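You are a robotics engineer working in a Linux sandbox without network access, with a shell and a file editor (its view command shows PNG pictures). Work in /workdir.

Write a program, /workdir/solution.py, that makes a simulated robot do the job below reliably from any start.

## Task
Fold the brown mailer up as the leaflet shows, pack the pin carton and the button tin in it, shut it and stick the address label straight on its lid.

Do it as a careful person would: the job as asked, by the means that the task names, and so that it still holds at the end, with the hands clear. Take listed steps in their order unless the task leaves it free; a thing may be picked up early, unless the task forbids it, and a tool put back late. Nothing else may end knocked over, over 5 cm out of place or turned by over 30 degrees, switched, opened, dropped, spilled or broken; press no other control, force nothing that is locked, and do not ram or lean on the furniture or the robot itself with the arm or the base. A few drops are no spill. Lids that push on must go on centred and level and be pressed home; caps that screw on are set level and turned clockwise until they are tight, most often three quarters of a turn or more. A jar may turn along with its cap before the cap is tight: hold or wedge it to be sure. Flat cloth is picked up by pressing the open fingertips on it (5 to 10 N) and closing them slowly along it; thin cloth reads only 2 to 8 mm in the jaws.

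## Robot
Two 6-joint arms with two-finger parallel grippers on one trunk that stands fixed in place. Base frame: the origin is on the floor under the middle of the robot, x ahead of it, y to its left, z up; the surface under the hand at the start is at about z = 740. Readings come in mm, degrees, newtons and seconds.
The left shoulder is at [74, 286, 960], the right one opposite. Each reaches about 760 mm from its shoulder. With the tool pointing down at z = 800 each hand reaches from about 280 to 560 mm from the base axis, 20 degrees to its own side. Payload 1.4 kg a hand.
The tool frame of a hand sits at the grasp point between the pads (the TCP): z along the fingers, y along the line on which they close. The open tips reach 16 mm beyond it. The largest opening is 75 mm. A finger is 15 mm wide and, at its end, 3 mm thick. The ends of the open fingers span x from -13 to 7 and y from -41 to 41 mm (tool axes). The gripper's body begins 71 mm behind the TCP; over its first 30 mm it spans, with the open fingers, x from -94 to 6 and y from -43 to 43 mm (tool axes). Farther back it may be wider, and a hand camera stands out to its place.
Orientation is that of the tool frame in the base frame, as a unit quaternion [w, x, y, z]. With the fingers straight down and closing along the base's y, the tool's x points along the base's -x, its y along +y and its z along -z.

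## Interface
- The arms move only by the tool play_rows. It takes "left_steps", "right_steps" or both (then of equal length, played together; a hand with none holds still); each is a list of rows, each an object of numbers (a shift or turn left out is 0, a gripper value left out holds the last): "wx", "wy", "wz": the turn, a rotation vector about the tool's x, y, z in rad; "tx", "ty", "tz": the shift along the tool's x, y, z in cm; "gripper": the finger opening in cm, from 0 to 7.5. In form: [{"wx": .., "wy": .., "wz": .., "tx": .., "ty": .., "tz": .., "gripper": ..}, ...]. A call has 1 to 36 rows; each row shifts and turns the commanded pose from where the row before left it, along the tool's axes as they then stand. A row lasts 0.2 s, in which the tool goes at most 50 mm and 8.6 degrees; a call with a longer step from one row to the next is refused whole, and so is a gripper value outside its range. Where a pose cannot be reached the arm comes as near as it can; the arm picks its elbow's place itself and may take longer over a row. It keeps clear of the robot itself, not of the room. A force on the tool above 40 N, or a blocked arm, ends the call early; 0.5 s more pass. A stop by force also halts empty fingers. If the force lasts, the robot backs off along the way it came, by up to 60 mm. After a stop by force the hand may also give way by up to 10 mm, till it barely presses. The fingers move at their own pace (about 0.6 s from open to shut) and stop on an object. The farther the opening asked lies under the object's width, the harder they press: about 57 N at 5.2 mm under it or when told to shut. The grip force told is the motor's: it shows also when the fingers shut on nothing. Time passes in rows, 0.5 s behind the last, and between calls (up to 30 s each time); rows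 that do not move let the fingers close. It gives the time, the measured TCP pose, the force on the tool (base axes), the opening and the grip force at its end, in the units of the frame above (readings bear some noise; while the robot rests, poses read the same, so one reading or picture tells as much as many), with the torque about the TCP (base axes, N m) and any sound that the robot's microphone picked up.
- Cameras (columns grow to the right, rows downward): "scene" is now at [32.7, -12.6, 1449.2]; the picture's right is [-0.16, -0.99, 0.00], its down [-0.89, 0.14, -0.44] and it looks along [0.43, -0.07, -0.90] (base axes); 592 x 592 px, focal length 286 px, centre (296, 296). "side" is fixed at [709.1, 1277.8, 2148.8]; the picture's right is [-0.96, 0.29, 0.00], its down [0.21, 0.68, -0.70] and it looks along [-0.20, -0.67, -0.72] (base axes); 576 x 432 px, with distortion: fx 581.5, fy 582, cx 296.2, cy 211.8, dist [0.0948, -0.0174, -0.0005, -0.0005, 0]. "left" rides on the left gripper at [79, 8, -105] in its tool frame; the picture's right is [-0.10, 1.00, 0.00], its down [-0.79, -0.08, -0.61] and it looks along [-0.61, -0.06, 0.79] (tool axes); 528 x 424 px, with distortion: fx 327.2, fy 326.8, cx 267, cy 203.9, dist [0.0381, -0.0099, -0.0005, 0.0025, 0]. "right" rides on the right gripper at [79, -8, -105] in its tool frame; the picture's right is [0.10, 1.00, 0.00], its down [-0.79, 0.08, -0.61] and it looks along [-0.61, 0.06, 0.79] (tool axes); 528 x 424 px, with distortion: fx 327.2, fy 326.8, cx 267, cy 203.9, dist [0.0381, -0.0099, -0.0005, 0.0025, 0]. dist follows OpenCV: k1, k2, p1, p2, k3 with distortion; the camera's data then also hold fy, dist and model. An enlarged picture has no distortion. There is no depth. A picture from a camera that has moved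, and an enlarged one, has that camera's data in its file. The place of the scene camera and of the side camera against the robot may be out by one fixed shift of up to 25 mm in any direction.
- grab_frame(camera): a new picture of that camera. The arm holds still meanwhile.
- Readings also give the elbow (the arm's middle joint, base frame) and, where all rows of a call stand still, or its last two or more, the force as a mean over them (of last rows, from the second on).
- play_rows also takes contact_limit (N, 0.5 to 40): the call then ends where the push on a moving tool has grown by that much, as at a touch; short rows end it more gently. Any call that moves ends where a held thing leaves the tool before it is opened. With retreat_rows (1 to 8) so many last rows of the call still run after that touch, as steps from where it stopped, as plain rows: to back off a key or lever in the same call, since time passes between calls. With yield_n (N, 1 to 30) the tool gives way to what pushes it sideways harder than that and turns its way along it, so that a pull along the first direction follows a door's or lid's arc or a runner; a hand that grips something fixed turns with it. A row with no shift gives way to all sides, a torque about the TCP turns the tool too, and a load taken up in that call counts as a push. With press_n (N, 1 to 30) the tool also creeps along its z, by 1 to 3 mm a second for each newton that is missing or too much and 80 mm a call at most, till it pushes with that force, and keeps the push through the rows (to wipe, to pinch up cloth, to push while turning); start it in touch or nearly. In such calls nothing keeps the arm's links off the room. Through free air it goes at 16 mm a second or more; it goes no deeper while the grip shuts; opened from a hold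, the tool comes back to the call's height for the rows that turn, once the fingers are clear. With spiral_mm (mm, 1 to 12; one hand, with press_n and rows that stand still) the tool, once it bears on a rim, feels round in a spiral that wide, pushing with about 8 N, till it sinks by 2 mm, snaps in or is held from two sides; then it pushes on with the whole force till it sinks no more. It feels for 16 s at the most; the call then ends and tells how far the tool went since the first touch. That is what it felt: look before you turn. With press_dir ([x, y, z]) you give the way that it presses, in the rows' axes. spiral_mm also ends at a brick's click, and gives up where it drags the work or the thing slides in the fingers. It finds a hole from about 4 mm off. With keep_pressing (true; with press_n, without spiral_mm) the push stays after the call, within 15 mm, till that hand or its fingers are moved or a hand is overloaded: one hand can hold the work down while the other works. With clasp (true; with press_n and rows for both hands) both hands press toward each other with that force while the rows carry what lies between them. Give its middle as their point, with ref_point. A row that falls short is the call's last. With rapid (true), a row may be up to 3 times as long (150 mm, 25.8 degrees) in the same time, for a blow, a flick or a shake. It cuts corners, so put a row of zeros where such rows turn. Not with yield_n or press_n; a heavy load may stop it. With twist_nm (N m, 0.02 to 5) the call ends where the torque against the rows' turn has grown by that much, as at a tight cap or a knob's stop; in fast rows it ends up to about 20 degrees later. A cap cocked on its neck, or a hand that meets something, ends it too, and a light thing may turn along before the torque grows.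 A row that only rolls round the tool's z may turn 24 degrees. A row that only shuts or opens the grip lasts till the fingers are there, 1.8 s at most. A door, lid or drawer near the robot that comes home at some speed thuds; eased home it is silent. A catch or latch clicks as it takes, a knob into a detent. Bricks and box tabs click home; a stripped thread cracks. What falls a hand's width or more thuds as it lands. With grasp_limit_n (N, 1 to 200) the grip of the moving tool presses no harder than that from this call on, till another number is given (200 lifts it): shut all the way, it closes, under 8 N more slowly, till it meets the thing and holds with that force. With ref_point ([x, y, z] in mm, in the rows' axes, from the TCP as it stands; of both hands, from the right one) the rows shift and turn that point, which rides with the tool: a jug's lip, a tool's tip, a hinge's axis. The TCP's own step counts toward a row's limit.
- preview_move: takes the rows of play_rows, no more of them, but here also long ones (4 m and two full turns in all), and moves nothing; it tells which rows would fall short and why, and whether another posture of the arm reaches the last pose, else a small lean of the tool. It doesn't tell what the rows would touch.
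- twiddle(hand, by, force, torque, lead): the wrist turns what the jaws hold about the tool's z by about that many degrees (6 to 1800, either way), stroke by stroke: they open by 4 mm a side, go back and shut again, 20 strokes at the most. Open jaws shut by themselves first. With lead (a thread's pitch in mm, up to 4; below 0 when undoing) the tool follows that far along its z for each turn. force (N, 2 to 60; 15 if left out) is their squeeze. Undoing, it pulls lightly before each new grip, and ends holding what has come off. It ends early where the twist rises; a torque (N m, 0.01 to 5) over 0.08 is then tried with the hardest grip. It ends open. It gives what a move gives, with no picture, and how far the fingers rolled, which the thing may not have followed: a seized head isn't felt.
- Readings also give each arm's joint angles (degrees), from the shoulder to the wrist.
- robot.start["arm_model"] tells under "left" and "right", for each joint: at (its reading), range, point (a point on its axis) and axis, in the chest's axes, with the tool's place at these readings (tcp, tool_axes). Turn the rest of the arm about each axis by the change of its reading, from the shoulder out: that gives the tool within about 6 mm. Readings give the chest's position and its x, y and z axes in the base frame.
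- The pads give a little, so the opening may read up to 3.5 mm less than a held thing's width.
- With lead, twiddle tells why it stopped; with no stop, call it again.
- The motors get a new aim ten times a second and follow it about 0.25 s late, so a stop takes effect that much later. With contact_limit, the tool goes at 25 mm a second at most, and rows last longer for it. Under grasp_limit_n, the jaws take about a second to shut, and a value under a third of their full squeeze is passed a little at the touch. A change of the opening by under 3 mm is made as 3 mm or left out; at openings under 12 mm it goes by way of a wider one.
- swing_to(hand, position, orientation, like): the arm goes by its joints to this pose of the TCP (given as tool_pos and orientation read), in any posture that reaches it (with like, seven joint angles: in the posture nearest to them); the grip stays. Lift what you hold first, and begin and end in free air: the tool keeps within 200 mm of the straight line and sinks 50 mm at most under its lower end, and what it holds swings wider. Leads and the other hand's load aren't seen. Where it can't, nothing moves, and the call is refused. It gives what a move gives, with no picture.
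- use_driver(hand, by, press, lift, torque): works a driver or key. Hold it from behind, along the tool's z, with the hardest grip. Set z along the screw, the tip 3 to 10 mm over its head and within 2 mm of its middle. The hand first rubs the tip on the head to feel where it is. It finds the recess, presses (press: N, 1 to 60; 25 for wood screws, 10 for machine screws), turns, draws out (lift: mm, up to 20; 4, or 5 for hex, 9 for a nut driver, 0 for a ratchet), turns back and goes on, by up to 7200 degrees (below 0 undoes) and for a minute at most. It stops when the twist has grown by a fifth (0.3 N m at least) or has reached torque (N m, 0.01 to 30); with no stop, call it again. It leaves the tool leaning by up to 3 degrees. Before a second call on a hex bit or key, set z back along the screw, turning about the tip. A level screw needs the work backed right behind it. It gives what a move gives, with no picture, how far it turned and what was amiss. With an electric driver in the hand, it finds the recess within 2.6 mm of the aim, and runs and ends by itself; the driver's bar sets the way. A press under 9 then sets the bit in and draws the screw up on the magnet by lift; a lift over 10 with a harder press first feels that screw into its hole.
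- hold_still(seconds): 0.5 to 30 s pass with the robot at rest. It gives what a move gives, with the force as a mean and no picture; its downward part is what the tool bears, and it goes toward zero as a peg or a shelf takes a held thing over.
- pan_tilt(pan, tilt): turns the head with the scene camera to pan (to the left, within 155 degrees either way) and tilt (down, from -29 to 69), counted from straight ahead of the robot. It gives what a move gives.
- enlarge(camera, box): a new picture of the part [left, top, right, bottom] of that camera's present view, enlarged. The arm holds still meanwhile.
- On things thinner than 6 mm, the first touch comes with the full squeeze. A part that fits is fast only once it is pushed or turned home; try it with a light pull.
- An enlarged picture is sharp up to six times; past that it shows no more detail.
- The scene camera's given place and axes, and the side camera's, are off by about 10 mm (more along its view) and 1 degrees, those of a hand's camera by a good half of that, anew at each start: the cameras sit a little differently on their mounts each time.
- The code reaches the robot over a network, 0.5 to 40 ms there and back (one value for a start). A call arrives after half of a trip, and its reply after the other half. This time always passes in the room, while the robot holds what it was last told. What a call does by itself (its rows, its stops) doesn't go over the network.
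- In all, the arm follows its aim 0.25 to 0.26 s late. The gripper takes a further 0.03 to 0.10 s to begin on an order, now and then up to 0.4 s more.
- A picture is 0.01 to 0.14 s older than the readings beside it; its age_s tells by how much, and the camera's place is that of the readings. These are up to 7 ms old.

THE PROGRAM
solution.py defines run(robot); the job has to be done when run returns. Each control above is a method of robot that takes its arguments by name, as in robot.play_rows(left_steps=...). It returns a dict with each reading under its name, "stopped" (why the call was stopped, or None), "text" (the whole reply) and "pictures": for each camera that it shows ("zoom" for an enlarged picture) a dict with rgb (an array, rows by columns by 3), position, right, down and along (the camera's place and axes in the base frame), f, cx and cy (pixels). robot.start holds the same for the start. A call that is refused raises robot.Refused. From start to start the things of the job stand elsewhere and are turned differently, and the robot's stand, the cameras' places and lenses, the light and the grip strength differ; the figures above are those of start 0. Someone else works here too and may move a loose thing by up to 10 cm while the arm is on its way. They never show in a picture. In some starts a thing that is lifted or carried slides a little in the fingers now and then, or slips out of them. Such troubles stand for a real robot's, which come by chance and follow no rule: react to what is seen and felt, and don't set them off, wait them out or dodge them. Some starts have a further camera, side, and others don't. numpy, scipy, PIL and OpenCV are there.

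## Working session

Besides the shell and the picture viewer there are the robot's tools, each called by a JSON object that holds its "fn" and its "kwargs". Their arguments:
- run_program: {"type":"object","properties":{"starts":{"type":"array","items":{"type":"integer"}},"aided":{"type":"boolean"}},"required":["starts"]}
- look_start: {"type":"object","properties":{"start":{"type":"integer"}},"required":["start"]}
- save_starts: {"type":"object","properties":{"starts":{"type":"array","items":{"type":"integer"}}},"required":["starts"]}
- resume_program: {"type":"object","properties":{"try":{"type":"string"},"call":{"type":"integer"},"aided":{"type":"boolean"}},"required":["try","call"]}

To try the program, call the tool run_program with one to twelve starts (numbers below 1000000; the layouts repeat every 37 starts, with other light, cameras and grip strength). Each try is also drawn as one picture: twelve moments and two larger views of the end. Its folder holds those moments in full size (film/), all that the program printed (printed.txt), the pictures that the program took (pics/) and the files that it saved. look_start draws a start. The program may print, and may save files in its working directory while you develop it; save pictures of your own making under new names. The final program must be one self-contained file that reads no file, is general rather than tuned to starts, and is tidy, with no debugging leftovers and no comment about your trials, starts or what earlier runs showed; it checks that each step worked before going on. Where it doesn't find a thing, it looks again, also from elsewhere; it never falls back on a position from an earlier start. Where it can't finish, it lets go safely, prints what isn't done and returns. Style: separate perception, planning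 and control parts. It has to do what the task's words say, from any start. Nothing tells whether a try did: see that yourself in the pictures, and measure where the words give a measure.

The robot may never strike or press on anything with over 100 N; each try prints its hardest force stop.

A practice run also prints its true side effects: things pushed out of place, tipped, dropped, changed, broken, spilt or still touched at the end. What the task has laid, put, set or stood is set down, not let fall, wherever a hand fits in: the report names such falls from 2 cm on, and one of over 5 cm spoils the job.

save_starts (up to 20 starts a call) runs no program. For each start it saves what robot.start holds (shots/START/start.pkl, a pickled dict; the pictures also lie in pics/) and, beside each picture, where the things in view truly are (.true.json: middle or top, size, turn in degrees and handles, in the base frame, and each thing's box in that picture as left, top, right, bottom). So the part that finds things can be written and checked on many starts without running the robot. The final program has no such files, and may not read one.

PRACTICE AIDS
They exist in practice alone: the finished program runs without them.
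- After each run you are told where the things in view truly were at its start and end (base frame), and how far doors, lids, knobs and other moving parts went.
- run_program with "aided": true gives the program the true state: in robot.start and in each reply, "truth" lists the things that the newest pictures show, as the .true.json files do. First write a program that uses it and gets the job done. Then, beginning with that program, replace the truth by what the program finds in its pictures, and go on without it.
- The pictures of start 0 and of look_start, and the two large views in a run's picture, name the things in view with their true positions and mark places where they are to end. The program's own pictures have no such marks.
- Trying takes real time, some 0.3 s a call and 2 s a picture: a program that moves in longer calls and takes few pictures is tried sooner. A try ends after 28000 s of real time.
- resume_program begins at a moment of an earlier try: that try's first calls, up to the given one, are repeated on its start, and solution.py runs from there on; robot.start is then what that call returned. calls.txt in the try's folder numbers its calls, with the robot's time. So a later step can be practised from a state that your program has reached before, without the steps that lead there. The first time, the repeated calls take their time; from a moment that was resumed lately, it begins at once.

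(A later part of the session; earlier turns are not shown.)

{"fn": "run_program", "kwargs": {"starts": [205,221,222,223,224,225,226,227,228,229,230]}}

```text
start 205: the program ran to its end; ended at 2559 s after 1046 calls; force stops 0; side effects: none; picture: runs/157_start205/film.png
truly, at the start (base frame, mm): brown mailer middle [414.0, 108.0, 741.0], turned -159.0 degrees; pin carton middle [608.0, 319.0, 748.0], turned -65.0 degrees; brown mailer inside top [415.0, 104.0, 743.0], turned -159.0 degrees; button tin middle [398.0, 484.0, 748.0], turned 80.0 degrees; address label middle [401.0, -271.0, 815.0], turned -72.0 degrees; brown mailer right inner wall middle [240.0, 41.0, 741.0], turned to -0.0 degrees (shut 90.0, open 0.0); brown mailer right wall top middle [269.0, 52.0, 741.0], turned to -0.0 degrees (shut 90.0, open 0.0); brown mailer right back ear middle [337.0, -9.0, 741.0], turned to 0.0 degrees (shut 90.0, open 0.0); brown mailer right outer wall middle [299.0, 64.0, 741.0], turned to -0.0 degrees (shut 90.0, open 0.0); brown mailer front wall middle [384.0, 185.0, 741.0], turned to 0.0 degrees (shut 90.0, open 0.0); brown mailer right lid wing middle [377.0, -83.0, 741.0], turned to 0.0 degrees (shut 90.0, open 0.0); brown mailer left front ear middle [490.0, 225.0, 741.0], turned to -0.0 degrees (shut 90.0, open 0.0); brown mailer right front ear middle [278.0, 143.0, 741.0], turned to -0.0 degrees (shut 90.0, open 0.0); brown mailer back wall middle [444.0, 30.0, 741.0], turned to -0.0 degrees (shut 90.0, open 0.0); brown mailer left outer wall middle [528.0, 152.0, 741.0], turned to -0.0 degrees (shut 90.0, open 0.0); brown mailer lid middle [473.0, -46.0, 741.0], turned to -0.0 degrees (shut 90.0, open 0.0)
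truly, at the end (base frame, mm): brown mailer middle [395.0, -32.0, 741.0], turned -91.0 degrees; pin carton middle [394.0, 1.0, 751.0], turned -1.0 degrees; brown mailer inside top [399.0, -32.0, 743.0], turned -91.0 degrees; button tin middle [395.0, -66.0, 751.0], turned -1.0 degrees; address label middle [401.0, -52.0, 799.0], turned -91.0 degrees; label feeder middle [439.0, -258.0, 777.0], turned -72.0 degrees; brown mailer right wall top middle [394.0, -122.0, 800.0], turned to 81.7 degrees (shut 90.0, open 0.0); brown mailer right front ear middle [363.0, -121.0, 769.0], turned to 89.5 degrees (shut 90.0, open 0.0); brown mailer right outer wall middle [394.0, -125.0, 771.0], turned to 89.6 degrees (shut 90.0, open 0.0); brown mailer right inner wall middle [394.0, -118.0, 772.0], turned to 97.6 degrees (shut 90.0, open 0.0); brown mailer right lid wing middle [395.0, -109.0, 776.0], turned to 102.1 degrees (shut 90.0, open 0.0); brown mailer right back ear middle [424.0, -122.0, 769.0], turned to 89.5 degrees (shut 90.0, open 0.0)
truly, parts that move: brown mailer right inner wall turns from 90 (shut) to 0 (open) degrees: -0 at the start, -0 to 107.1 on the way, 97.6 at the end; brown mailer right wall top turns from 90 (shut) to 0 (open) degrees: -0 at the start, -0.1 to 99.1 on the way, 81.7 at the end; brown mailer right back ear turns from 90 (shut) to 0 (open) degrees: 0 at the start, -63.4 to 145.8 on the way, 89.5 at the end; brown mailer right outer wall turns from 90 (shut) to 0 (open) degrees: -0 at the start, -0.3 to 90.4 on the way, 89.6 at the end; brown mailer front wall turns from 90 (shut) to 0 (open) degrees: 0 at the start, 0 to 143.9 on the way, 89.4 at the end; brown mailer right lid wing turns from 90 (shut) to 0 (open) degrees: 0 at the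 start, -0.4 to 172 on the way, 102.1 at the end; brown mailer left front ear turns from 90 (shut) to 0 (open) degrees: -0 at the start, -16.4 to 145.3 on the way, 89.5 at the end; brown mailer right front ear turns from 90 (shut) to 0 (open) degrees: -0 at the start, -16.4 to 141.2 on the way, 89.5 at the end

start 221: the program ran to its end; ended at 2211 s after 886 calls; force stops 0; side effects: none; picture: runs/157_start221/film.png
truly, at the start (base frame, mm): brown mailer middle [531.0, 42.0, 741.0], turned 46.0 degrees; pin carton middle [542.0, 358.0, 748.0], turned 81.0 degrees; brown mailer inside top [528.0, 45.0, 743.0], turned 46.0 degrees; button tin middle [339.0, 503.0, 748.0], turned 178.0 degrees; address label middle [335.0, -312.0, 815.0], turned -60.0 degrees; brown mailer tuck flap middle [355.0, 209.0, 741.0], turned to -0.0 degrees (shut 90.0, open 0.0); brown mailer left inner wall middle [402.0, -93.0, 741.0], turned to 0.0 degrees (shut 90.0, open 0.0); brown mailer left back ear middle [393.0, 16.0, 741.0], turned to 0.0 degrees (shut 90.0, open 0.0); brown mailer left lid wing middle [340.0, 81.0, 741.0], turned to 0.0 degrees (shut 90.0, open 0.0); brown mailer left wall top middle [424.0, -70.0, 741.0], turned to 0.0 degrees (shut 90.0, open 0.0); brown mailer lid middle [412.0, 156.0, 741.0], turned to -0.0 degrees (shut 90.0, open 0.0); brown mailer left outer wall middle [446.0, -46.0, 741.0], turned to -0.0 degrees (shut 90.0, open 0.0); brown mailer right lid wing middle [482.0, 231.0, 741.0], turned to 0.0 degrees (shut 90.0, open 0.0); label feeder middle [371.0, -292.0, 777.0], turned -60.0 degrees; brown mailer back wall middle [471.0, 100.0, 741.0], turned to -0.0 degrees (shut 90.0, open 0.0); brown mailer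 left front ear middle [512.0, -96.0, 741.0], turned to -0.0 degrees (shut 90.0, open 0.0)
truly, at the end (base frame, mm): brown mailer middle [423.0, 5.0, 741.0], turned -93.0 degrees; pin carton middle [425.0, 34.0, 751.0], turned -2.0 degrees; brown mailer inside top [427.0, 5.0, 743.0], turned -93.0 degrees; button tin middle [422.0, -31.0, 751.0], turned 177.0 degrees; address label middle [428.0, -15.0, 799.0], turned -94.0 degrees; label feeder middle [371.0, -292.0, 777.0], turned -60.0 degrees; brown mailer right wall top middle [418.0, -85.0, 800.0], turned to 82.0 degrees (shut 90.0, open 0.0); brown mailer left wall top middle [427.0, 95.0, 800.0], turned to 83.0 degrees (shut 90.0, open 0.0); brown mailer left front ear middle [396.0, 96.0, 769.0], turned to 89.5 degrees (shut 90.0, open 0.0); brown mailer right front ear middle [387.0, -84.0, 769.0], turned to 89.5 degrees (shut 90.0, open 0.0); brown mailer right outer wall middle [418.0, -89.0, 771.0], turned to 89.6 degrees (shut 90.0, open 0.0)
truly, parts that move: brown mailer tuck flap turns from 90 (shut) to 0 (open) degrees: -0 at the start, -0 to 114.7 on the way, 88 at the end; brown mailer left inner wall turns from 90 (shut) to 0 (open) degrees: 0 at the start, 0 to 109.2 on the way, 96.3 at the end; brown mailer left back ear turns from 90 (shut) to 0 (open) degrees: 0 at the start, -58.3 to 142.8 on the way, 89.5 at the end; brown mailer left lid wing turns from 90 (shut) to 0 (open) degrees: 0 at the start, -0.2 to 172 on the way, 101.9 at the end; brown mailer left wall top turns from 90 (shut) to 0 (open) degrees: 0 at the start, -0.3 to 98.1 on the way, 83 at the end; brown mailer lid turns from 90 (shut) to 0 (open) degrees: -0 at the start, -3.6 to 91.5 on the way, 91.5 at the end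; brown mailer left outer wall turns from 90 (shut) to 0 (open) degrees: -0 at the start, -0 to 90.4 on the way, 89.6 at the end; brown mailer right lid wing turns from 90 (shut) to 0 (open) degrees: 0 at the start, 0 to 172 on the way, 102.9 at the end

start 222: the program ran to its end; ended at 2233 s after 920 calls; force stops 0; side effects: none; picture: runs/157_start222/film.png
truly, at the start (base frame, mm): brown mailer middle [450.0, -156.0, 741.0], turned 57.0 degrees; pin carton middle [350.0, 340.0, 748.0], turned 53.0 degrees; brown mailer inside top [446.0, -154.0, 743.0], turned 57.0 degrees; button tin middle [272.0, 108.0, 748.0], turned 127.0 degrees; address label middle [279.0, -444.0, 815.0], turned -59.0 degrees; brown mailer left wall top middle [366.0, -286.0, 741.0], turned to 0.0 degrees (shut 90.0, open 0.0); brown mailer left outer wall middle [383.0, -259.0, 741.0], turned to -0.0 degrees (shut 90.0, open 0.0); brown mailer left back ear middle [320.0, -207.0, 741.0], turned to 0.0 degrees (shut 90.0, open 0.0); brown mailer left inner wall middle [348.0, -313.0, 741.0], turned to 0.0 degrees (shut 90.0, open 0.0); label feeder middle [314.0, -424.0, 777.0], turned -59.0 degrees; brown mailer left front ear middle [457.0, -296.0, 741.0], turned to -0.0 degrees (shut 90.0, open 0.0); brown mailer left lid wing middle [255.0, -153.0, 741.0], turned to 0.0 degrees (shut 90.0, open 0.0); brown mailer tuck flap middle [246.0, -25.0, 741.0], turned to -0.0 degrees (shut 90.0, open 0.0); brown mailer right lid wing middle [367.0, 20.0, 741.0], turned to 0.0 degrees (shut 90.0, open 0.0); brown mailer back wall middle [380.0, -111.0, 741.0], turned to -0.0 degrees (shut 90.0, open 0.0); brown mailer lid middle [312.0, -67.0, 741.0],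 turned to -0.0 degrees (shut 90.0, open 0.0)
truly, at the end (base frame, mm): brown mailer middle [423.0, -4.0, 741.0], turned -81.0 degrees; pin carton middle [420.0, 24.0, 751.0], turned 10.0 degrees; brown mailer inside top [427.0, -3.0, 743.0], turned -81.0 degrees; button tin middle [427.0, -40.0, 751.0], turned 9.0 degrees; address label middle [429.0, -22.0, 799.0], turned -81.0 degrees; label feeder middle [314.0, -424.0, 777.0], turned -59.0 degrees; brown mailer left wall top middle [408.0, 85.0, 800.0], turned to 90.0 degrees (shut 90.0, open 0.0); brown mailer left front ear middle [378.0, 80.0, 769.0], turned to 89.5 degrees (shut 90.0, open 0.0); brown mailer right front ear middle [408.0, -98.0, 769.0], turned to 89.5 degrees (shut 90.0, open 0.0); brown mailer left outer wall middle [407.0, 88.0, 771.0], turned to 89.5 degrees (shut 90.0, open 0.0); brown mailer right wall top middle [438.0, -93.0, 800.0], turned to 81.9 degrees (shut 90.0, open 0.0)
truly, parts that move: brown mailer left wall top turns from 90 (shut) to 0 (open) degrees: 0 at the start, 0 to 99.1 on the way, 90 at the end; brown mailer left outer wall turns from 90 (shut) to 0 (open) degrees: -0 at the start, -0 to 90.4 on the way, 89.5 at the end; brown mailer left back ear turns from 90 (shut) to 0 (open) degrees: 0 at the start, -66.2 to 148.1 on the way, 89.5 at the end; brown mailer left inner wall turns from 90 (shut) to 0 (open) degrees: 0 at the start, 0 to 107.4 on the way, 89.3 at the end; brown mailer left front ear turns from 90 (shut) to 0 (open) degrees: -0 at the start, -9.1 to 142.7 on the way, 89.5 at the end; brown mailer left lid wing turns from 90 (shut) to 0 (open) degrees: 0 at the start, -0.3 to 172 on the way, 102 at the end; brown mailer tuck flap turns from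 90 (shut) to 0 (open) degrees: -0 at the start, -0 to 112.8 on the way, 88 at the end; brown mailer right lid wing turns from 90 (shut) to 0 (open) degrees: 0 at the start, 0 to 172 on the way, 102.1 at the end

start 223: the program ran to its end; ended at 2537 s after 996 calls; force stops 2, the hardest at 49 N; side effects: none; picture: runs/157_start223/film.png
truly, at the start (base frame, mm): brown mailer middle [483.0, -1.0, 741.0], turned 78.0 degrees; pin carton middle [509.0, 314.0, 748.0], turned -84.0 degrees; brown mailer inside top [479.0, 0.0, 743.0], turned 78.0 degrees; button tin middle [382.0, 321.0, 748.0], turned 32.0 degrees; address label middle [576.0, -236.0, 815.0], turned -57.0 degrees; brown mailer left lid wing middle [300.0, -67.0, 741.0], turned to 0.0 degrees (shut 90.0, open 0.0); brown mailer left back ear middle [380.0, -95.0, 741.0], turned to 0.0 degrees (shut 90.0, open 0.0); brown mailer lid middle [322.0, 34.0, 741.0], turned to -0.0 degrees (shut 90.0, open 0.0); brown mailer back wall middle [402.0, 17.0, 741.0], turned to -0.0 degrees (shut 90.0, open 0.0); brown mailer left outer wall middle [458.0, -120.0, 741.0], turned to -0.0 degrees (shut 90.0, open 0.0); brown mailer left wall top middle [451.0, -152.0, 741.0], turned to 0.0 degrees (shut 90.0, open 0.0); brown mailer tuck flap middle [246.0, 50.0, 741.0], turned to -0.0 degrees (shut 90.0, open 0.0); brown mailer left inner wall middle [444.0, -183.0, 741.0], turned to 0.0 degrees (shut 90.0, open 0.0); brown mailer right lid wing middle [343.0, 135.0, 741.0], turned to 0.0 degrees (shut 90.0, open 0.0); brown mailer left front ear middle [540.0, -129.0, 741.0], turned to -0.0 degrees (shut 90.0, open 0.0); brown mailer right back ear middle [427.0, 128.0, 741.0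], turned to 0.0 degrees (shut 90.0, open 0.0)
truly, at the end (base frame, mm): brown mailer middle [462.0, -22.0, 741.0], turned -92.0 degrees; pin carton middle [463.0, 8.0, 751.0], turned -3.0 degrees; brown mailer inside top [466.0, -22.0, 743.0], turned -92.0 degrees; button tin middle [462.0, -57.0, 751.0], turned -3.0 degrees; address label middle [466.0, -41.0, 799.0], turned -93.0 degrees; brown mailer right wall top middle [458.0, -112.0, 800.0], turned to 81.4 degrees (shut 90.0, open 0.0)
truly, parts that move: brown mailer left lid wing turns from 90 (shut) to 0 (open) degrees: 0 at the start, -0.6 to 172 on the way, 102.9 at the end; brown mailer left back ear turns from 90 (shut) to 0 (open) degrees: 0 at the start, -60.4 to 141.5 on the way, 89.5 at the end; brown mailer lid turns from 90 (shut) to 0 (open) degrees: -0 at the start, -2.8 to 91.5 on the way, 91.5 at the end; brown mailer back wall turns from 90 (shut) to 0 (open) degrees: -0 at the start, -0 to 157.1 on the way, 91 at the end; brown mailer left outer wall turns from 90 (shut) to 0 (open) degrees: -0 at the start, -0.4 to 90.4 on the way, 89.6 at the end; brown mailer left wall top turns from 90 (shut) to 0 (open) degrees: 0 at the start, 0 to 98.8 on the way, 82.3 at the end; brown mailer tuck flap turns from 90 (shut) to 0 (open) degrees: -0 at the start, -1.3 to 115.9 on the way, 88 at the end; brown mailer left inner wall turns from 90 (shut) to 0 (open) degrees: 0 at the start, -0.1 to 111.4 on the way, 96.9 at the end

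start 224: the program ran to its end; ended at 1362 s after 525 calls; force stops 0; side effects: none; picture: runs/157_start224/film.png
truly, at the start (base frame, mm): brown mailer middle [505.0, 186.0, 741.0], turned 172.0 degrees; pin carton middle [539.0, 428.0, 748.0], turned -164.0 degrees; brown mailer inside top [505.0, 182.0, 743.0], turned 172.0 degrees; button tin middle [403.0, 462.0, 748.0], turned 144.0 degrees; address label middle [383.0, -162.0, 815.0], turned -94.0 degrees; brown mailer right lid wing middle [379.0, 38.0, 741.0], turned to 0.0 degrees (shut 90.0, open 0.0); brown mailer right inner wall middle [321.0, 213.0, 741.0], turned to -0.0 degrees (shut 90.0, open 0.0); brown mailer right wall top middle [352.0, 209.0, 741.0], turned to -0.0 degrees (shut 90.0, open 0.0); brown mailer right front ear middle [405.0, 284.0, 741.0], turned to -0.0 degrees (shut 90.0, open 0.0); brown mailer right back ear middle [381.0, 122.0, 741.0], turned to 0.0 degrees (shut 90.0, open 0.0); brown mailer right outer wall middle [384.0, 204.0, 741.0], turned to -0.0 degrees (shut 90.0, open 0.0); label feeder middle [423.0, -165.0, 777.0], turned -94.0 degrees; brown mailer tuck flap middle [470.0, -53.0, 741.0], turned to -0.0 degrees (shut 90.0, open 0.0); brown mailer lid middle [481.0, 23.0, 741.0], turned to -0.0 degrees (shut 90.0, open 0.0); brown mailer back wall middle [493.0, 104.0, 741.0], turned to -0.0 degrees (shut 90.0, open 0.0); brown mailer front wall middle [518.0, 268.0, 741.0], turned to 0.0 degrees (shut 90.0, open 0.0)
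truly, at the end (base frame, mm): brown mailer middle [517.0, 211.0, 741.0], turned -131.0 degrees; pin carton middle [539.0, 428.0, 748.0], turned -164.0 degrees; brown mailer inside top [520.0, 208.0, 743.0], turned -131.0 degrees; button tin middle [403.0, 462.0, 748.0], turned 144.0 degrees; address label middle [383.0, -162.0, 815.0], turned -94.0 degrees; brown mailer front wall middle [474.0, 249.0, 770.0], turned to 83.3 degrees (shut 90.0, open 0.0); brown mailer right front ear middle [399.0, 163.0, 769.0], turned to -1.0 degrees (shut 90.0, open 0.0); brown mailer left front ear middle [548.0, 335.0, 769.0], turned to -1.0 degrees (shut 90.0, open 0.0); label feeder middle [423.0, -165.0, 777.0], turned -94.0 degrees; brown mailer tuck flap middle [588.0, 149.0, 925.0], turned to 0.0 degrees (shut 90.0, open 0.0)
truly, parts that move: brown mailer right lid wing turns from 90 (shut) to 0 (open) degrees: 0 at the start, 0 to 1.4 on the way, 0.1 at the end; brown mailer right inner wall turns from 90 (shut) to 0 (open) degrees: -0 at the start, -0.1 to -0 on the way, -0.1 at the end; brown mailer right wall top turns from 90 (shut) to 0 (open) degrees: -0 at the start, -0 to 0.8 on the way, 0.4 at the end; brown mailer right front ear turns from 90 (shut) to 0 (open) degrees: -0 at the start, -9.1 to 0.2 on the way, -1 at the end; brown mailer right back ear turns from 90 (shut) to 0 (open) degrees: 0 at the start, -58.7 to 0.3 on the way, -21.3 at the end; brown mailer right outer wall turns from 90 (shut) to 0 (open) degrees: -0 at the start, -0 to 0.7 on the way, 0 at the end; brown mailer tuck flap turns from 90 (shut) to 0 (open) degrees: -0 at the start, -0 to -0 on the way, 0 at the end; brown mailer lid turns from 90 (shut) to 0 (open) degrees: -0 at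 the start, -3.5 to 3.5 on the way, -0.4 at the end
Stopped: turning an ear in did not work. Not done: turning the ears in, closing the sides, packing the button tin, packing the pin carton, folding the right wing, folding the tuck flap, folding the left wing, shutting the lid, sticking the label on, seeing that the lid stays shut.

start 225: the program ran to its end; ended at 2193 s after 882 calls; force stops 0; side effects: none; picture: runs/157_start225/film.png
truly, at the start (base frame, mm): brown mailer middle [434.0, 44.0, 741.0], turned -141.0 degrees; pin carton middle [678.0, 244.0, 748.0], turned 179.0 degrees; brown mailer inside top [437.0, 41.0, 743.0], turned -141.0 degrees; button tin middle [474.0, 254.0, 748.0], turned -91.0 degrees; address label middle [384.0, -452.0, 815.0], turned -70.0 degrees; brown mailer right inner wall middle [289.0, -73.0, 741.0], turned to -0.0 degrees (shut 90.0, open 0.0); brown mailer right wall top middle [314.0, -53.0, 741.0], turned to -0.0 degrees (shut 90.0, open 0.0); brown mailer right outer wall middle [339.0, -32.0, 741.0], turned to -0.0 degrees (shut 90.0, open 0.0); brown mailer right back ear middle [397.0, -90.0, 741.0], turned to 0.0 degrees (shut 90.0, open 0.0); brown mailer right lid wing middle [457.0, -149.0, 741.0], turned to 0.0 degrees (shut 90.0, open 0.0); brown mailer right front ear middle [295.0, 37.0, 741.0], turned to -0.0 degrees (shut 90.0, open 0.0); brown mailer back wall middle [486.0, -20.0, 741.0], turned to -0.0 degrees (shut 90.0, open 0.0); brown mailer lid middle [537.0, -84.0, 741.0], turned to -0.0 degrees (shut 90.0, open 0.0); brown mailer front wall middle [382.0, 109.0, 741.0], turned to 0.0 degrees (shut 90.0, open 0.0); brown mailer tuck flap middle [586.0, -144.0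, 741.0], turned to -0.0 degrees (shut 90.0, open 0.0); brown mailer left back ear middle [574.0, 52.0, 741.0], turned to 0.0 degrees (shut 90.0, open 0.0)
truly, at the end (base frame, mm): brown mailer middle [462.0, -11.0, 741.0], turned -90.0 degrees; pin carton middle [463.0, 18.0, 751.0], turned 180.0 degrees; brown mailer inside top [466.0, -11.0, 743.0], turned -90.0 degrees; button tin middle [463.0, -46.0, 751.0], turned -1.0 degrees; address label middle [468.0, -31.0, 799.0], turned -90.0 degrees; label feeder middle [422.0, -439.0, 777.0], turned -70.0 degrees
truly, parts that move: brown mailer right inner wall turns from 90 (shut) to 0 (open) degrees: -0 at the start, -0 to 108 on the way, 98.1 at the end; brown mailer right wall top turns from 90 (shut) to 0 (open) degrees: -0 at the start, -0.3 to 98.9 on the way, 81.1 at the end; brown mailer right outer wall turns from 90 (shut) to 0 (open) degrees: -0 at the start, -0.1 to 90.4 on the way, 89.6 at the end; brown mailer right back ear turns from 90 (shut) to 0 (open) degrees: 0 at the start, -64.2 to 147 on the way, 89.5 at the end; brown mailer right lid wing turns from 90 (shut) to 0 (open) degrees: 0 at the start, -1.4 to 172 on the way, 101.9 at the end; brown mailer right front ear turns from 90 (shut) to 0 (open) degrees: -0 at the start, -9.6 to 141.5 on the way, 89.5 at the end; brown mailer back wall turns from 90 (shut) to 0 (open) degrees: -0 at the start, -0 to 158.4 on the way, 91 at the end; brown mailer lid turns from 90 (shut) to 0 (open) degrees: -0 at the start, -4.7 to 91.5 on the way, 91.5 at the end

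start 226: the program ran to its end; ended at 2248 s after 882 calls; force stops 0; side effects: none; picture: runs/157_start226/film.png
truly, at the start (base frame, mm): brown mailer middle [403.0, -144.0, 741.0], turned 21.0 degrees; pin carton middle [405.0, 366.0, 748.0], turned 141.0 degrees; brown mailer inside top [401.0, -141.0, 743.0], turned 21.0 degrees; button tin middle [256.0, 284.0, 748.0], turned 147.0 degrees; address label middle [305.0, -378.0, 815.0], turned -91.0 degrees; brown mailer tuck flap middle [317.0, 82.0, 741.0], turned to -0.0 degrees (shut 90.0, open 0.0); brown mailer lid middle [345.0, 10.0, 741.0], turned to -0.0 degrees (shut 90.0, open 0.0); brown mailer left lid wing middle [248.0, -26.0, 741.0], turned to 0.0 degrees (shut 90.0, open 0.0); brown mailer left outer wall middle [288.0, -188.0, 741.0], turned to -0.0 degrees (shut 90.0, open 0.0); brown mailer left wall top middle [258.0, -199.0, 741.0], turned to 0.0 degrees (shut 90.0, open 0.0); brown mailer left inner wall middle [228.0, -210.0, 741.0], turned to 0.0 degrees (shut 90.0, open 0.0); brown mailer left back ear middle [268.0, -108.0, 741.0], turned to 0.0 degrees (shut 90.0, open 0.0); brown mailer left front ear middle [325.0, -261.0, 741.0], turned to -0.0 degrees (shut 90.0, open 0.0); brown mailer right lid wing middle [441.0, 47.0, 741.0], turned to 0.0 degrees (shut 90.0, open 0.0); brown mailer back wall middle [373.0, -66.0, 741.0], turned to -0.0 degrees (shut 90.0, open 0.0); brown mailer front wall middle [432.0, -222.0, 741.0], turned to 0.0 degrees (shut 90.0, open 0.0)
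truly, at the end (base frame, mm): brown mailer middle [439.0, -21.0, 741.0], turned -91.0 degrees; pin carton middle [442.0, 8.0, 751.0], turned 178.0 degrees; brown mailer inside top [443.0, -21.0, 743.0], turned -91.0 degrees; button tin middle [440.0, -61.0, 751.0], turned 178.0 degrees; address label middle [441.0, -45.0, 799.0], turned -93.0 degrees; label feeder middle [346.0, -378.0, 777.0], turned -91.0 degrees; brown mailer right wall top middle [436.0, -111.0, 800.0], turned to 81.6 degrees (shut 90.0, open 0.0); brown mailer right front ear middle [406.0, -110.0, 769.0], turned to 89.5 degrees (shut 90.0, open 0.0); brown mailer right outer wall middle [436.0, -114.0, 771.0], turned to 89.6 degrees (shut 90.0, open 0.0); brown mailer right inner wall middle [437.0, -107.0, 772.0], turned to 97.6 degrees (shut 90.0, open 0.0); brown mailer right lid wing middle [438.0, -98.0, 776.0], turned to 102.1 degrees (shut 90.0, open 0.0)
truly, parts that move: brown mailer tuck flap turns from 90 (shut) to 0 (open) degrees: -0 at the start, -2.3 to 116 on the way, 88 at the end; brown mailer lid turns from 90 (shut) to 0 (open) degrees: -0 at the start, -3.4 to 91.5 on the way, 91.5 at the end; brown mailer left lid wing turns from 90 (shut) to 0 (open) degrees: 0 at the start, -0.7 to 172 on the way, 102 at the end; brown mailer left outer wall turns from 90 (shut) to 0 (open) degrees: -0 at the start, -0 to 90.4 on the way, 89.5 at the end; brown mailer left wall top turns from 90 (shut) to 0 (open) degrees: 0 at the start, -0.2 to 99 on the way, 83.9 at the end; brown mailer left inner wall turns from 90 (shut) to 0 (open) degrees: 0 at the start, 0 to 109.7 on the way, 95.4 at the end; brown mailer left back ear turns from 90 (shut) to 0 (open) degrees: 0 at the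 start, -63.7 to 149.8 on the way, 89.5 at the end; brown mailer left front ear turns from 90 (shut) to 0 (open) degrees: -0 at the start, -0.2 to 140.2 on the way, 89.5 at the end

start 227: the program ran to its end; ended at 1705 s after 641 calls; force stops 1, the hardest at 46 N; side effects: none; picture: runs/157_start227/film.png
truly, at the start (base frame, mm): brown mailer middle [369.0, -107.0, 741.0], turned 35.0 degrees; pin carton middle [554.0, 244.0, 748.0], turned 91.0 degrees; brown mailer inside top [367.0, -103.0, 743.0], turned 35.0 degrees; button tin middle [244.0, 253.0, 748.0], turned -19.0 degrees; address label middle [395.0, -363.0, 815.0], turned -81.0 degrees; brown mailer right lid wing middle [358.0, 88.0, 741.0], turned to 0.0 degrees (shut 90.0, open 0.0); brown mailer tuck flap middle [229.0, 91.0, 741.0], turned to -0.0 degrees (shut 90.0, open 0.0); brown mailer lid middle [274.0, 28.0, 741.0], turned to -0.0 degrees (shut 90.0, open 0.0); brown mailer right back ear middle [415.0, 26.0, 741.0], turned to 0.0 degrees (shut 90.0, open 0.0); brown mailer back wall middle [321.0, -39.0, 741.0], turned to -0.0 degrees (shut 90.0, open 0.0); brown mailer left outer wall middle [269.0, -177.0, 741.0], turned to -0.0 degrees (shut 90.0, open 0.0); brown mailer left wall top middle [243.0, -196.0, 741.0], turned to 0.0 degrees (shut 90.0, open 0.0); brown mailer left back ear middle [229.0, -106.0, 741.0], turned to 0.0 degrees (shut 90.0, open 0.0); brown mailer left front ear middle [324.0, -239.0, 741.0], turned to -0.0 degrees (shut 90.0, open 0.0); brown mailer left inner wall middle [217.0, -215.0, 741.0], turned to 0.0 degrees (shut 90.0, open 0.0); brown mailer left lid wing middle [190.0, -32.0, 741.0], turned to 0.0 degrees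 (shut 90.0, open 0.0)
truly, at the end (base frame, mm): brown mailer middle [409.0, 65.0, 741.0], turned -91.0 degrees; pin carton middle [554.0, 244.0, 748.0], turned 91.0 degrees; brown mailer inside top [413.0, 65.0, 743.0], turned -91.0 degrees; button tin middle [221.0, 203.0, 748.0], turned -27.0 degrees; address label middle [395.0, -363.0, 815.0], turned -81.0 degrees; label feeder middle [435.0, -356.0, 777.0], turned -81.0 degrees; brown mailer left lid wing middle [466.0, 167.0, 853.0], turned to -0.6 degrees (shut 90.0, open 0.0); brown mailer left wall top middle [410.0, 155.0, 800.0], turned to 80.7 degrees (shut 90.0, open 0.0); brown mailer left front ear middle [380.0, 155.0, 770.0], turned to 89.5 degrees (shut 90.0, open 0.0); brown mailer left outer wall middle [410.0, 158.0, 771.0], turned to 89.6 degrees (shut 90.0, open 0.0); brown mailer left inner wall middle [410.0, 151.0, 772.0], turned to 98.5 degrees (shut 90.0, open 0.0); brown mailer left back ear middle [441.0, 154.0, 769.0], turned to 89.5 degrees (shut 90.0, open 0.0); brown mailer tuck flap middle [466.0, 64.0, 930.0], turned to -0.0 degrees (shut 90.0, open 0.0); brown mailer front wall middle [355.0, 65.0, 770.0], turned to 89.1 degrees (shut 90.0, open 0.0)
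truly, parts that move: brown mailer right lid wing turns from 90 (shut) to 0 (open) degrees: 0 at the start, -0.5 to 17.8 on the way, 11 at the end; brown mailer tuck flap turns from 90 (shut) to 0 (open) degrees: -0 at the start, -0 to -0 on the way, -0 at the end; brown mailer lid turns from 90 (shut) to 0 (open) degrees: -0 at the start, -1.8 to 4 on the way, -0.4 at the end; brown mailer right back ear turns from 90 (shut) to 0 (open) degrees: 0 at the start, -29.1 to 145.2 on the way, 89.5 at the end; brown mailer back wall turns from 90 (shut) to 0 (open) degrees: -0 at the start, -0 to 148.7 on the way, 89.3 at the end; brown mailer left outer wall turns from 90 (shut) to 0 (open) degrees: -0 at the start, -0.2 to 90.4 on the way, 89.6 at the end; brown mailer left wall top turns from 90 (shut) to 0 (open) degrees: 0 at the start, -0.6 to 98.4 on the way, 80.7 at the end; brown mailer left back ear turns from 90 (shut) to 0 (open) degrees: 0 at the start, -29.1 to 148.6 on the way, 89.5 at the end
Stopped: the button tin is out of reach. Not done: packing the button tin, packing the pin carton, folding the right wing, folding the tuck flap, folding the left wing, shutting the lid, sticking the label on, seeing that the lid stays shut.

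start 228: the program ran to its end; ended at 2302 s after 933 calls; force stops 0; side effects: none; picture: runs/157_start228/film.png
truly, at the start (base frame, mm): brown mailer middle [400.0, 158.0, 741.0], turned -146.0 degrees; pin carton middle [483.0, 404.0, 748.0], turned 177.0 degrees; brown mailer inside top [402.0, 155.0, 743.0], turned -146.0 degrees; button tin middle [242.0, 442.0, 748.0], turned -14.0 degrees; address label middle [463.0, -311.0, 815.0], turned -57.0 degrees; brown mailer right inner wall middle [244.0, 55.0, 741.0], turned to 0.0 degrees (shut 90.0, open 0.0); brown mailer right wall top middle [271.0, 72.0, 741.0], turned to 0.0 degrees (shut 90.0, open 0.0); brown mailer right back ear middle [350.0, 27.0, 741.0], turned to 0.0 degrees (shut 90.0, open 0.0); brown mailer right outer wall middle [298.0, 90.0, 741.0], turned to -0.0 degrees (shut 90.0, open 0.0); brown mailer right lid wing middle [405.0, -37.0, 741.0], turned to 0.0 degrees (shut 90.0, open 0.0); brown mailer right front ear middle [260.0, 163.0, 741.0], turned to -0.0 degrees (shut 90.0, open 0.0); brown mailer back wall middle [446.0, 89.0, 741.0], turned to -0.0 degrees (shut 90.0, open 0.0); brown mailer front wall middle [354.0, 227.0, 741.0], turned to 0.0 degrees (shut 90.0, open 0.0); brown mailer lid middle [491.0, 21.0, 741.0], turned to -0.0 degrees (shut 90.0, open 0.0); brown mailer left front ear middle [449.0, 289.0, 741.0], turned to -0.0 degrees (shut 90.0, open 0.0); brown mailer tuck flap middle [534.0, -44.0, 741.0], turned to -0.0 degrees (shut 90.0, open 0.0)
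truly, at the end (base frame, mm): brown mailer middle [431.0, -5.0, 741.0], turned -90.0 degrees; pin carton middle [434.0, 26.0, 751.0], turned -180.0 degrees; brown mailer inside top [435.0, -5.0, 743.0], turned -90.0 degrees; button tin middle [432.0, -41.0, 751.0], turned 0.0 degrees; address label middle [438.0, -21.0, 799.0], turned -90.0 degrees; label feeder middle [497.0, -289.0, 777.0], turned -57.0 degrees; brown mailer right wall top middle [432.0, -95.0, 800.0], turned to 81.7 degrees (shut 90.0, open 0.0); brown mailer right front ear middle [401.0, -95.0, 769.0], turned to 89.5 degrees (shut 90.0, open 0.0); brown mailer left wall top middle [431.0, 86.0, 800.0], turned to 85.4 degrees (shut 90.0, open 0.0); brown mailer left front ear middle [401.0, 85.0, 769.0], turned to 89.5 degrees (shut 90.0, open 0.0)
truly, parts that move: brown mailer right inner wall turns from 90 (shut) to 0 (open) degrees: 0 at the start, 0 to 105.7 on the way, 97.5 at the end; brown mailer right wall top turns from 90 (shut) to 0 (open) degrees: 0 at the start, -0.1 to 98.8 on the way, 81.7 at the end; brown mailer right back ear turns from 90 (shut) to 0 (open) degrees: 0 at the start, -50.3 to 143.8 on the way, 89.5 at the end; brown mailer right outer wall turns from 90 (shut) to 0 (open) degrees: -0 at the start, -2.2 to 90.4 on the way, 89.6 at the end; brown mailer right lid wing turns from 90 (shut) to 0 (open) degrees: 0 at the start, -0.1 to 172 on the way, 102 at the end; brown mailer right front ear turns from 90 (shut) to 0 (open) degrees: -0 at the start, -9.1 to 142.7 on the way, 89.5 at the end; brown mailer back wall turns from 90 (shut) to 0 (open) degrees: -0 at the start, -0 to 154.1 on the way, 91 at the end; brown mailer front wall turns from 90 (shut)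 to 0 (open) degrees: 0 at the start, 0 to 140.8 on the way, 89.4 at the end

start 229: the program ran to its end; ended at 2285 s after 914 calls; force stops 0; side effects: none; picture: runs/157_start229/film.png
truly, at the start (base frame, mm): brown mailer middle [553.0, 143.0, 741.0], turned 137.0 degrees; pin carton middle [664.0, 452.0, 748.0], turned 70.0 degrees; brown mailer inside top [550.0, 140.0, 743.0], turned 137.0 degrees; button tin middle [366.0, 320.0, 748.0], turned -101.0 degrees; address label middle [408.0, -220.0, 815.0], turned -106.0 degrees; brown mailer tuck flap middle [388.0, -34.0, 741.0], turned to -0.0 degrees (shut 90.0, open 0.0); brown mailer right lid wing middle [365.0, 93.0, 741.0], turned to 0.0 degrees (shut 90.0, open 0.0); brown mailer lid middle [441.0, 23.0, 741.0], turned to -0.0 degrees (shut 90.0, open 0.0); brown mailer right inner wall middle [417.0, 270.0, 741.0], turned to 0.0 degrees (shut 90.0, open 0.0); brown mailer right wall top middle [440.0, 249.0, 741.0], turned to 0.0 degrees (shut 90.0, open 0.0); label feeder middle [447.0, -231.0, 777.0], turned -106.0 degrees; brown mailer right back ear middle [414.0, 161.0, 741.0], turned to 0.0 degrees (shut 90.0, open 0.0); brown mailer right outer wall middle [463.0, 227.0, 741.0], turned to -0.0 degrees (shut 90.0, open 0.0); brown mailer left lid wing middle [516.0, -48.0, 741.0], turned to 0.0 degrees (shut 90.0, open 0.0); brown mailer back wall middle [497.0, 82.0, 741.0], turned to -0.0 degrees (shut 90.0, open 0.0); brown mailer right front ear middle [526.0, 281.0, 741.0], turned to -0.0 degrees (shut 90.0, open 0.0)
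truly, at the end (base frame, mm): brown mailer middle [438.0, -22.0, 741.0], turned -94.0 degrees; pin carton middle [438.0, 9.0, 751.0], turned -5.0 degrees; brown mailer inside top [442.0, -22.0, 743.0], turned -94.0 degrees; button tin middle [442.0, -58.0, 751.0], turned 175.0 degrees; address label middle [441.0, -45.0, 799.0], turned -96.0 degrees; label feeder middle [447.0, -231.0, 777.0], turned -106.0 degrees; brown mailer right wall top middle [431.0, -112.0, 800.0], turned to 82.9 degrees (shut 90.0, open 0.0); brown mailer right front ear middle [401.0, -110.0, 769.0], turned to 89.5 degrees (shut 90.0, open 0.0); brown mailer right outer wall middle [431.0, -115.0, 771.0], turned to 89.6 degrees (shut 90.0, open 0.0); brown mailer right inner wall middle [432.0, -108.0, 772.0], turned to 96.3 degrees (shut 90.0, open 0.0); brown mailer right lid wing middle [433.0, -100.0, 776.0], turned to 101.9 degrees (shut 90.0, open 0.0); brown mailer right back ear middle [461.0, -114.0, 769.0], turned to 89.5 degrees (shut 90.0, open 0.0)
truly, parts that move: brown mailer tuck flap turns from 90 (shut) to 0 (open) degrees: -0 at the start, -1.3 to 116 on the way, 88 at the end; brown mailer right lid wing turns from 90 (shut) to 0 (open) degrees: 0 at the start, -0.1 to 172 on the way, 101.9 at the end; brown mailer lid turns from 90 (shut) to 0 (open) degrees: -0 at the start, -1.6 to 91.5 on the way, 91.5 at the end; brown mailer right inner wall turns from 90 (shut) to 0 (open) degrees: 0 at the start, 0 to 106.3 on the way, 96.3 at the end; brown mailer right wall top turns from 90 (shut) to 0 (open) degrees: 0 at the start, 0 to 99 on the way, 82.9 at the end; brown mailer right back ear turns from 90 (shut) to 0 (open) degrees: 0 at the start, -33.8 to 145.4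 on the way, 89.5 at the end; brown mailer right outer wall turns from 90 (shut) to 0 (open) degrees: -0 at the start, -0.1 to 90.4 on the way, 89.6 at the end; brown mailer left lid wing turns from 90 (shut) to 0 (open) degrees: 0 at the start, -0.5 to 172 on the way, 101.9 at the end

start 230: the program ran to its end; ended at 2508 s after 954 calls; force stops 2, the hardest at 59 N; side effects: none; picture: runs/157_start230/film.png
truly, at the start (base frame, mm): brown mailer middle [378.0, -25.0, 741.0], turned 83.0 degrees; pin carton middle [532.0, 255.0, 748.0], turned -174.0 degrees; brown mailer inside top [374.0, -25.0, 743.0], turned 83.0 degrees; button tin middle [278.0, 304.0, 748.0], turned 156.0 degrees; address label middle [226.0, -337.0, 815.0], turned -67.0 degrees; brown mailer left back ear middle [284.0, -129.0, 741.0], turned to 0.0 degrees (shut 90.0, open 0.0); brown mailer back wall middle [296.0, -16.0, 741.0], turned to -0.0 degrees (shut 90.0, open 0.0); brown mailer left outer wall middle [364.0, -147.0, 741.0], turned to -0.0 degrees (shut 90.0, open 0.0); brown mailer left wall top middle [361.0, -179.0, 741.0], turned to 0.0 degrees (shut 90.0, open 0.0); brown mailer left lid wing middle [203.0, -109.0, 741.0], turned to 0.0 degrees (shut 90.0, open 0.0); brown mailer lid middle [215.0, -7.0, 741.0], turned to -0.0 degrees (shut 90.0, open 0.0); brown mailer left inner wall middle [357.0, -211.0, 741.0], turned to 0.0 degrees (shut 90.0, open 0.0); brown mailer left front ear middle [446.0, -148.0, 741.0], turned to -0.0 degrees (shut 90.0, open 0.0); brown mailer front wall middle [460.0, -35.0, 741.0], turned to 0.0 degrees (shut 90.0, open 0.0); brown mailer right back ear middle [310.0, 97.0, 741.0], turned to 0.0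 degrees (shut 90.0, open 0.0); brown mailer right lid wing middle [226.0, 96.0, 741.0], turned to 0.0 degrees (shut 90.0, open 0.0)
truly, at the end (base frame, mm): brown mailer middle [405.0, 2.0, 741.0], turned -90.0 degrees; pin carton middle [407.0, 30.0, 751.0], turned 180.0 degrees; brown mailer inside top [409.0, 2.0, 743.0], turned -90.0 degrees; button tin middle [408.0, -33.0, 751.0], turned 180.0 degrees; address label middle [410.0, -17.0, 799.0], turned -91.0 degrees; label feeder middle [263.0, -322.0, 777.0], turned -67.0 degrees; brown mailer right wall top middle [405.0, -88.0, 799.0], turned to 92.7 degrees (shut 90.0, open 0.0); brown mailer right front ear middle [375.0, -88.0, 769.0], turned to 89.5 degrees (shut 90.0, open 0.0); brown mailer left wall top middle [404.0, 92.0, 800.0], turned to 82.2 degrees (shut 90.0, open 0.0); brown mailer right outer wall middle [405.0, -92.0, 771.0], turned to 89.5 degrees (shut 90.0, open 0.0); brown mailer left front ear middle [374.0, 92.0, 769.0], turned to 89.5 degrees (shut 90.0, open 0.0); brown mailer right inner wall middle [405.0, -85.0, 771.0], turned to 86.6 degrees (shut 90.0, open 0.0)
truly, parts that move: brown mailer left back ear turns from 90 (shut) to 0 (open) degrees: 0 at the start, -61.7 to 149.8 on the way, 89.5 at the end; brown mailer back wall turns from 90 (shut) to 0 (open) degrees: -0 at the start, -0 to 157.3 on the way, 91 at the end; brown mailer left outer wall turns from 90 (shut) to 0 (open) degrees: -0 at the start, -4.9 to 90.4 on the way, 89.6 at the end; brown mailer left wall top turns from 90 (shut) to 0 (open) degrees: 0 at the start, -0.3 to 99 on the way, 82.2 at the end; brown mailer left lid wing turns from 90 (shut) to 0 (open) degrees: 0 at the start, -0.1 to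 172 on the way, 101.9 at the end; brown mailer lid turns from 90 (shut) to 0 (open) degrees: -0 at the start, -3.1 to 91.5 on the way, 91.5 at the end; brown mailer left inner wall turns from 90 (shut) to 0 (open) degrees: 0 at the start, 0 to 108.4 on the way, 97.1 at the end; brown mailer left front ear turns from 90 (shut) to 0 (open) degrees: -0 at the start, -34 to 144.7 on the way, 89.5 at the end
```

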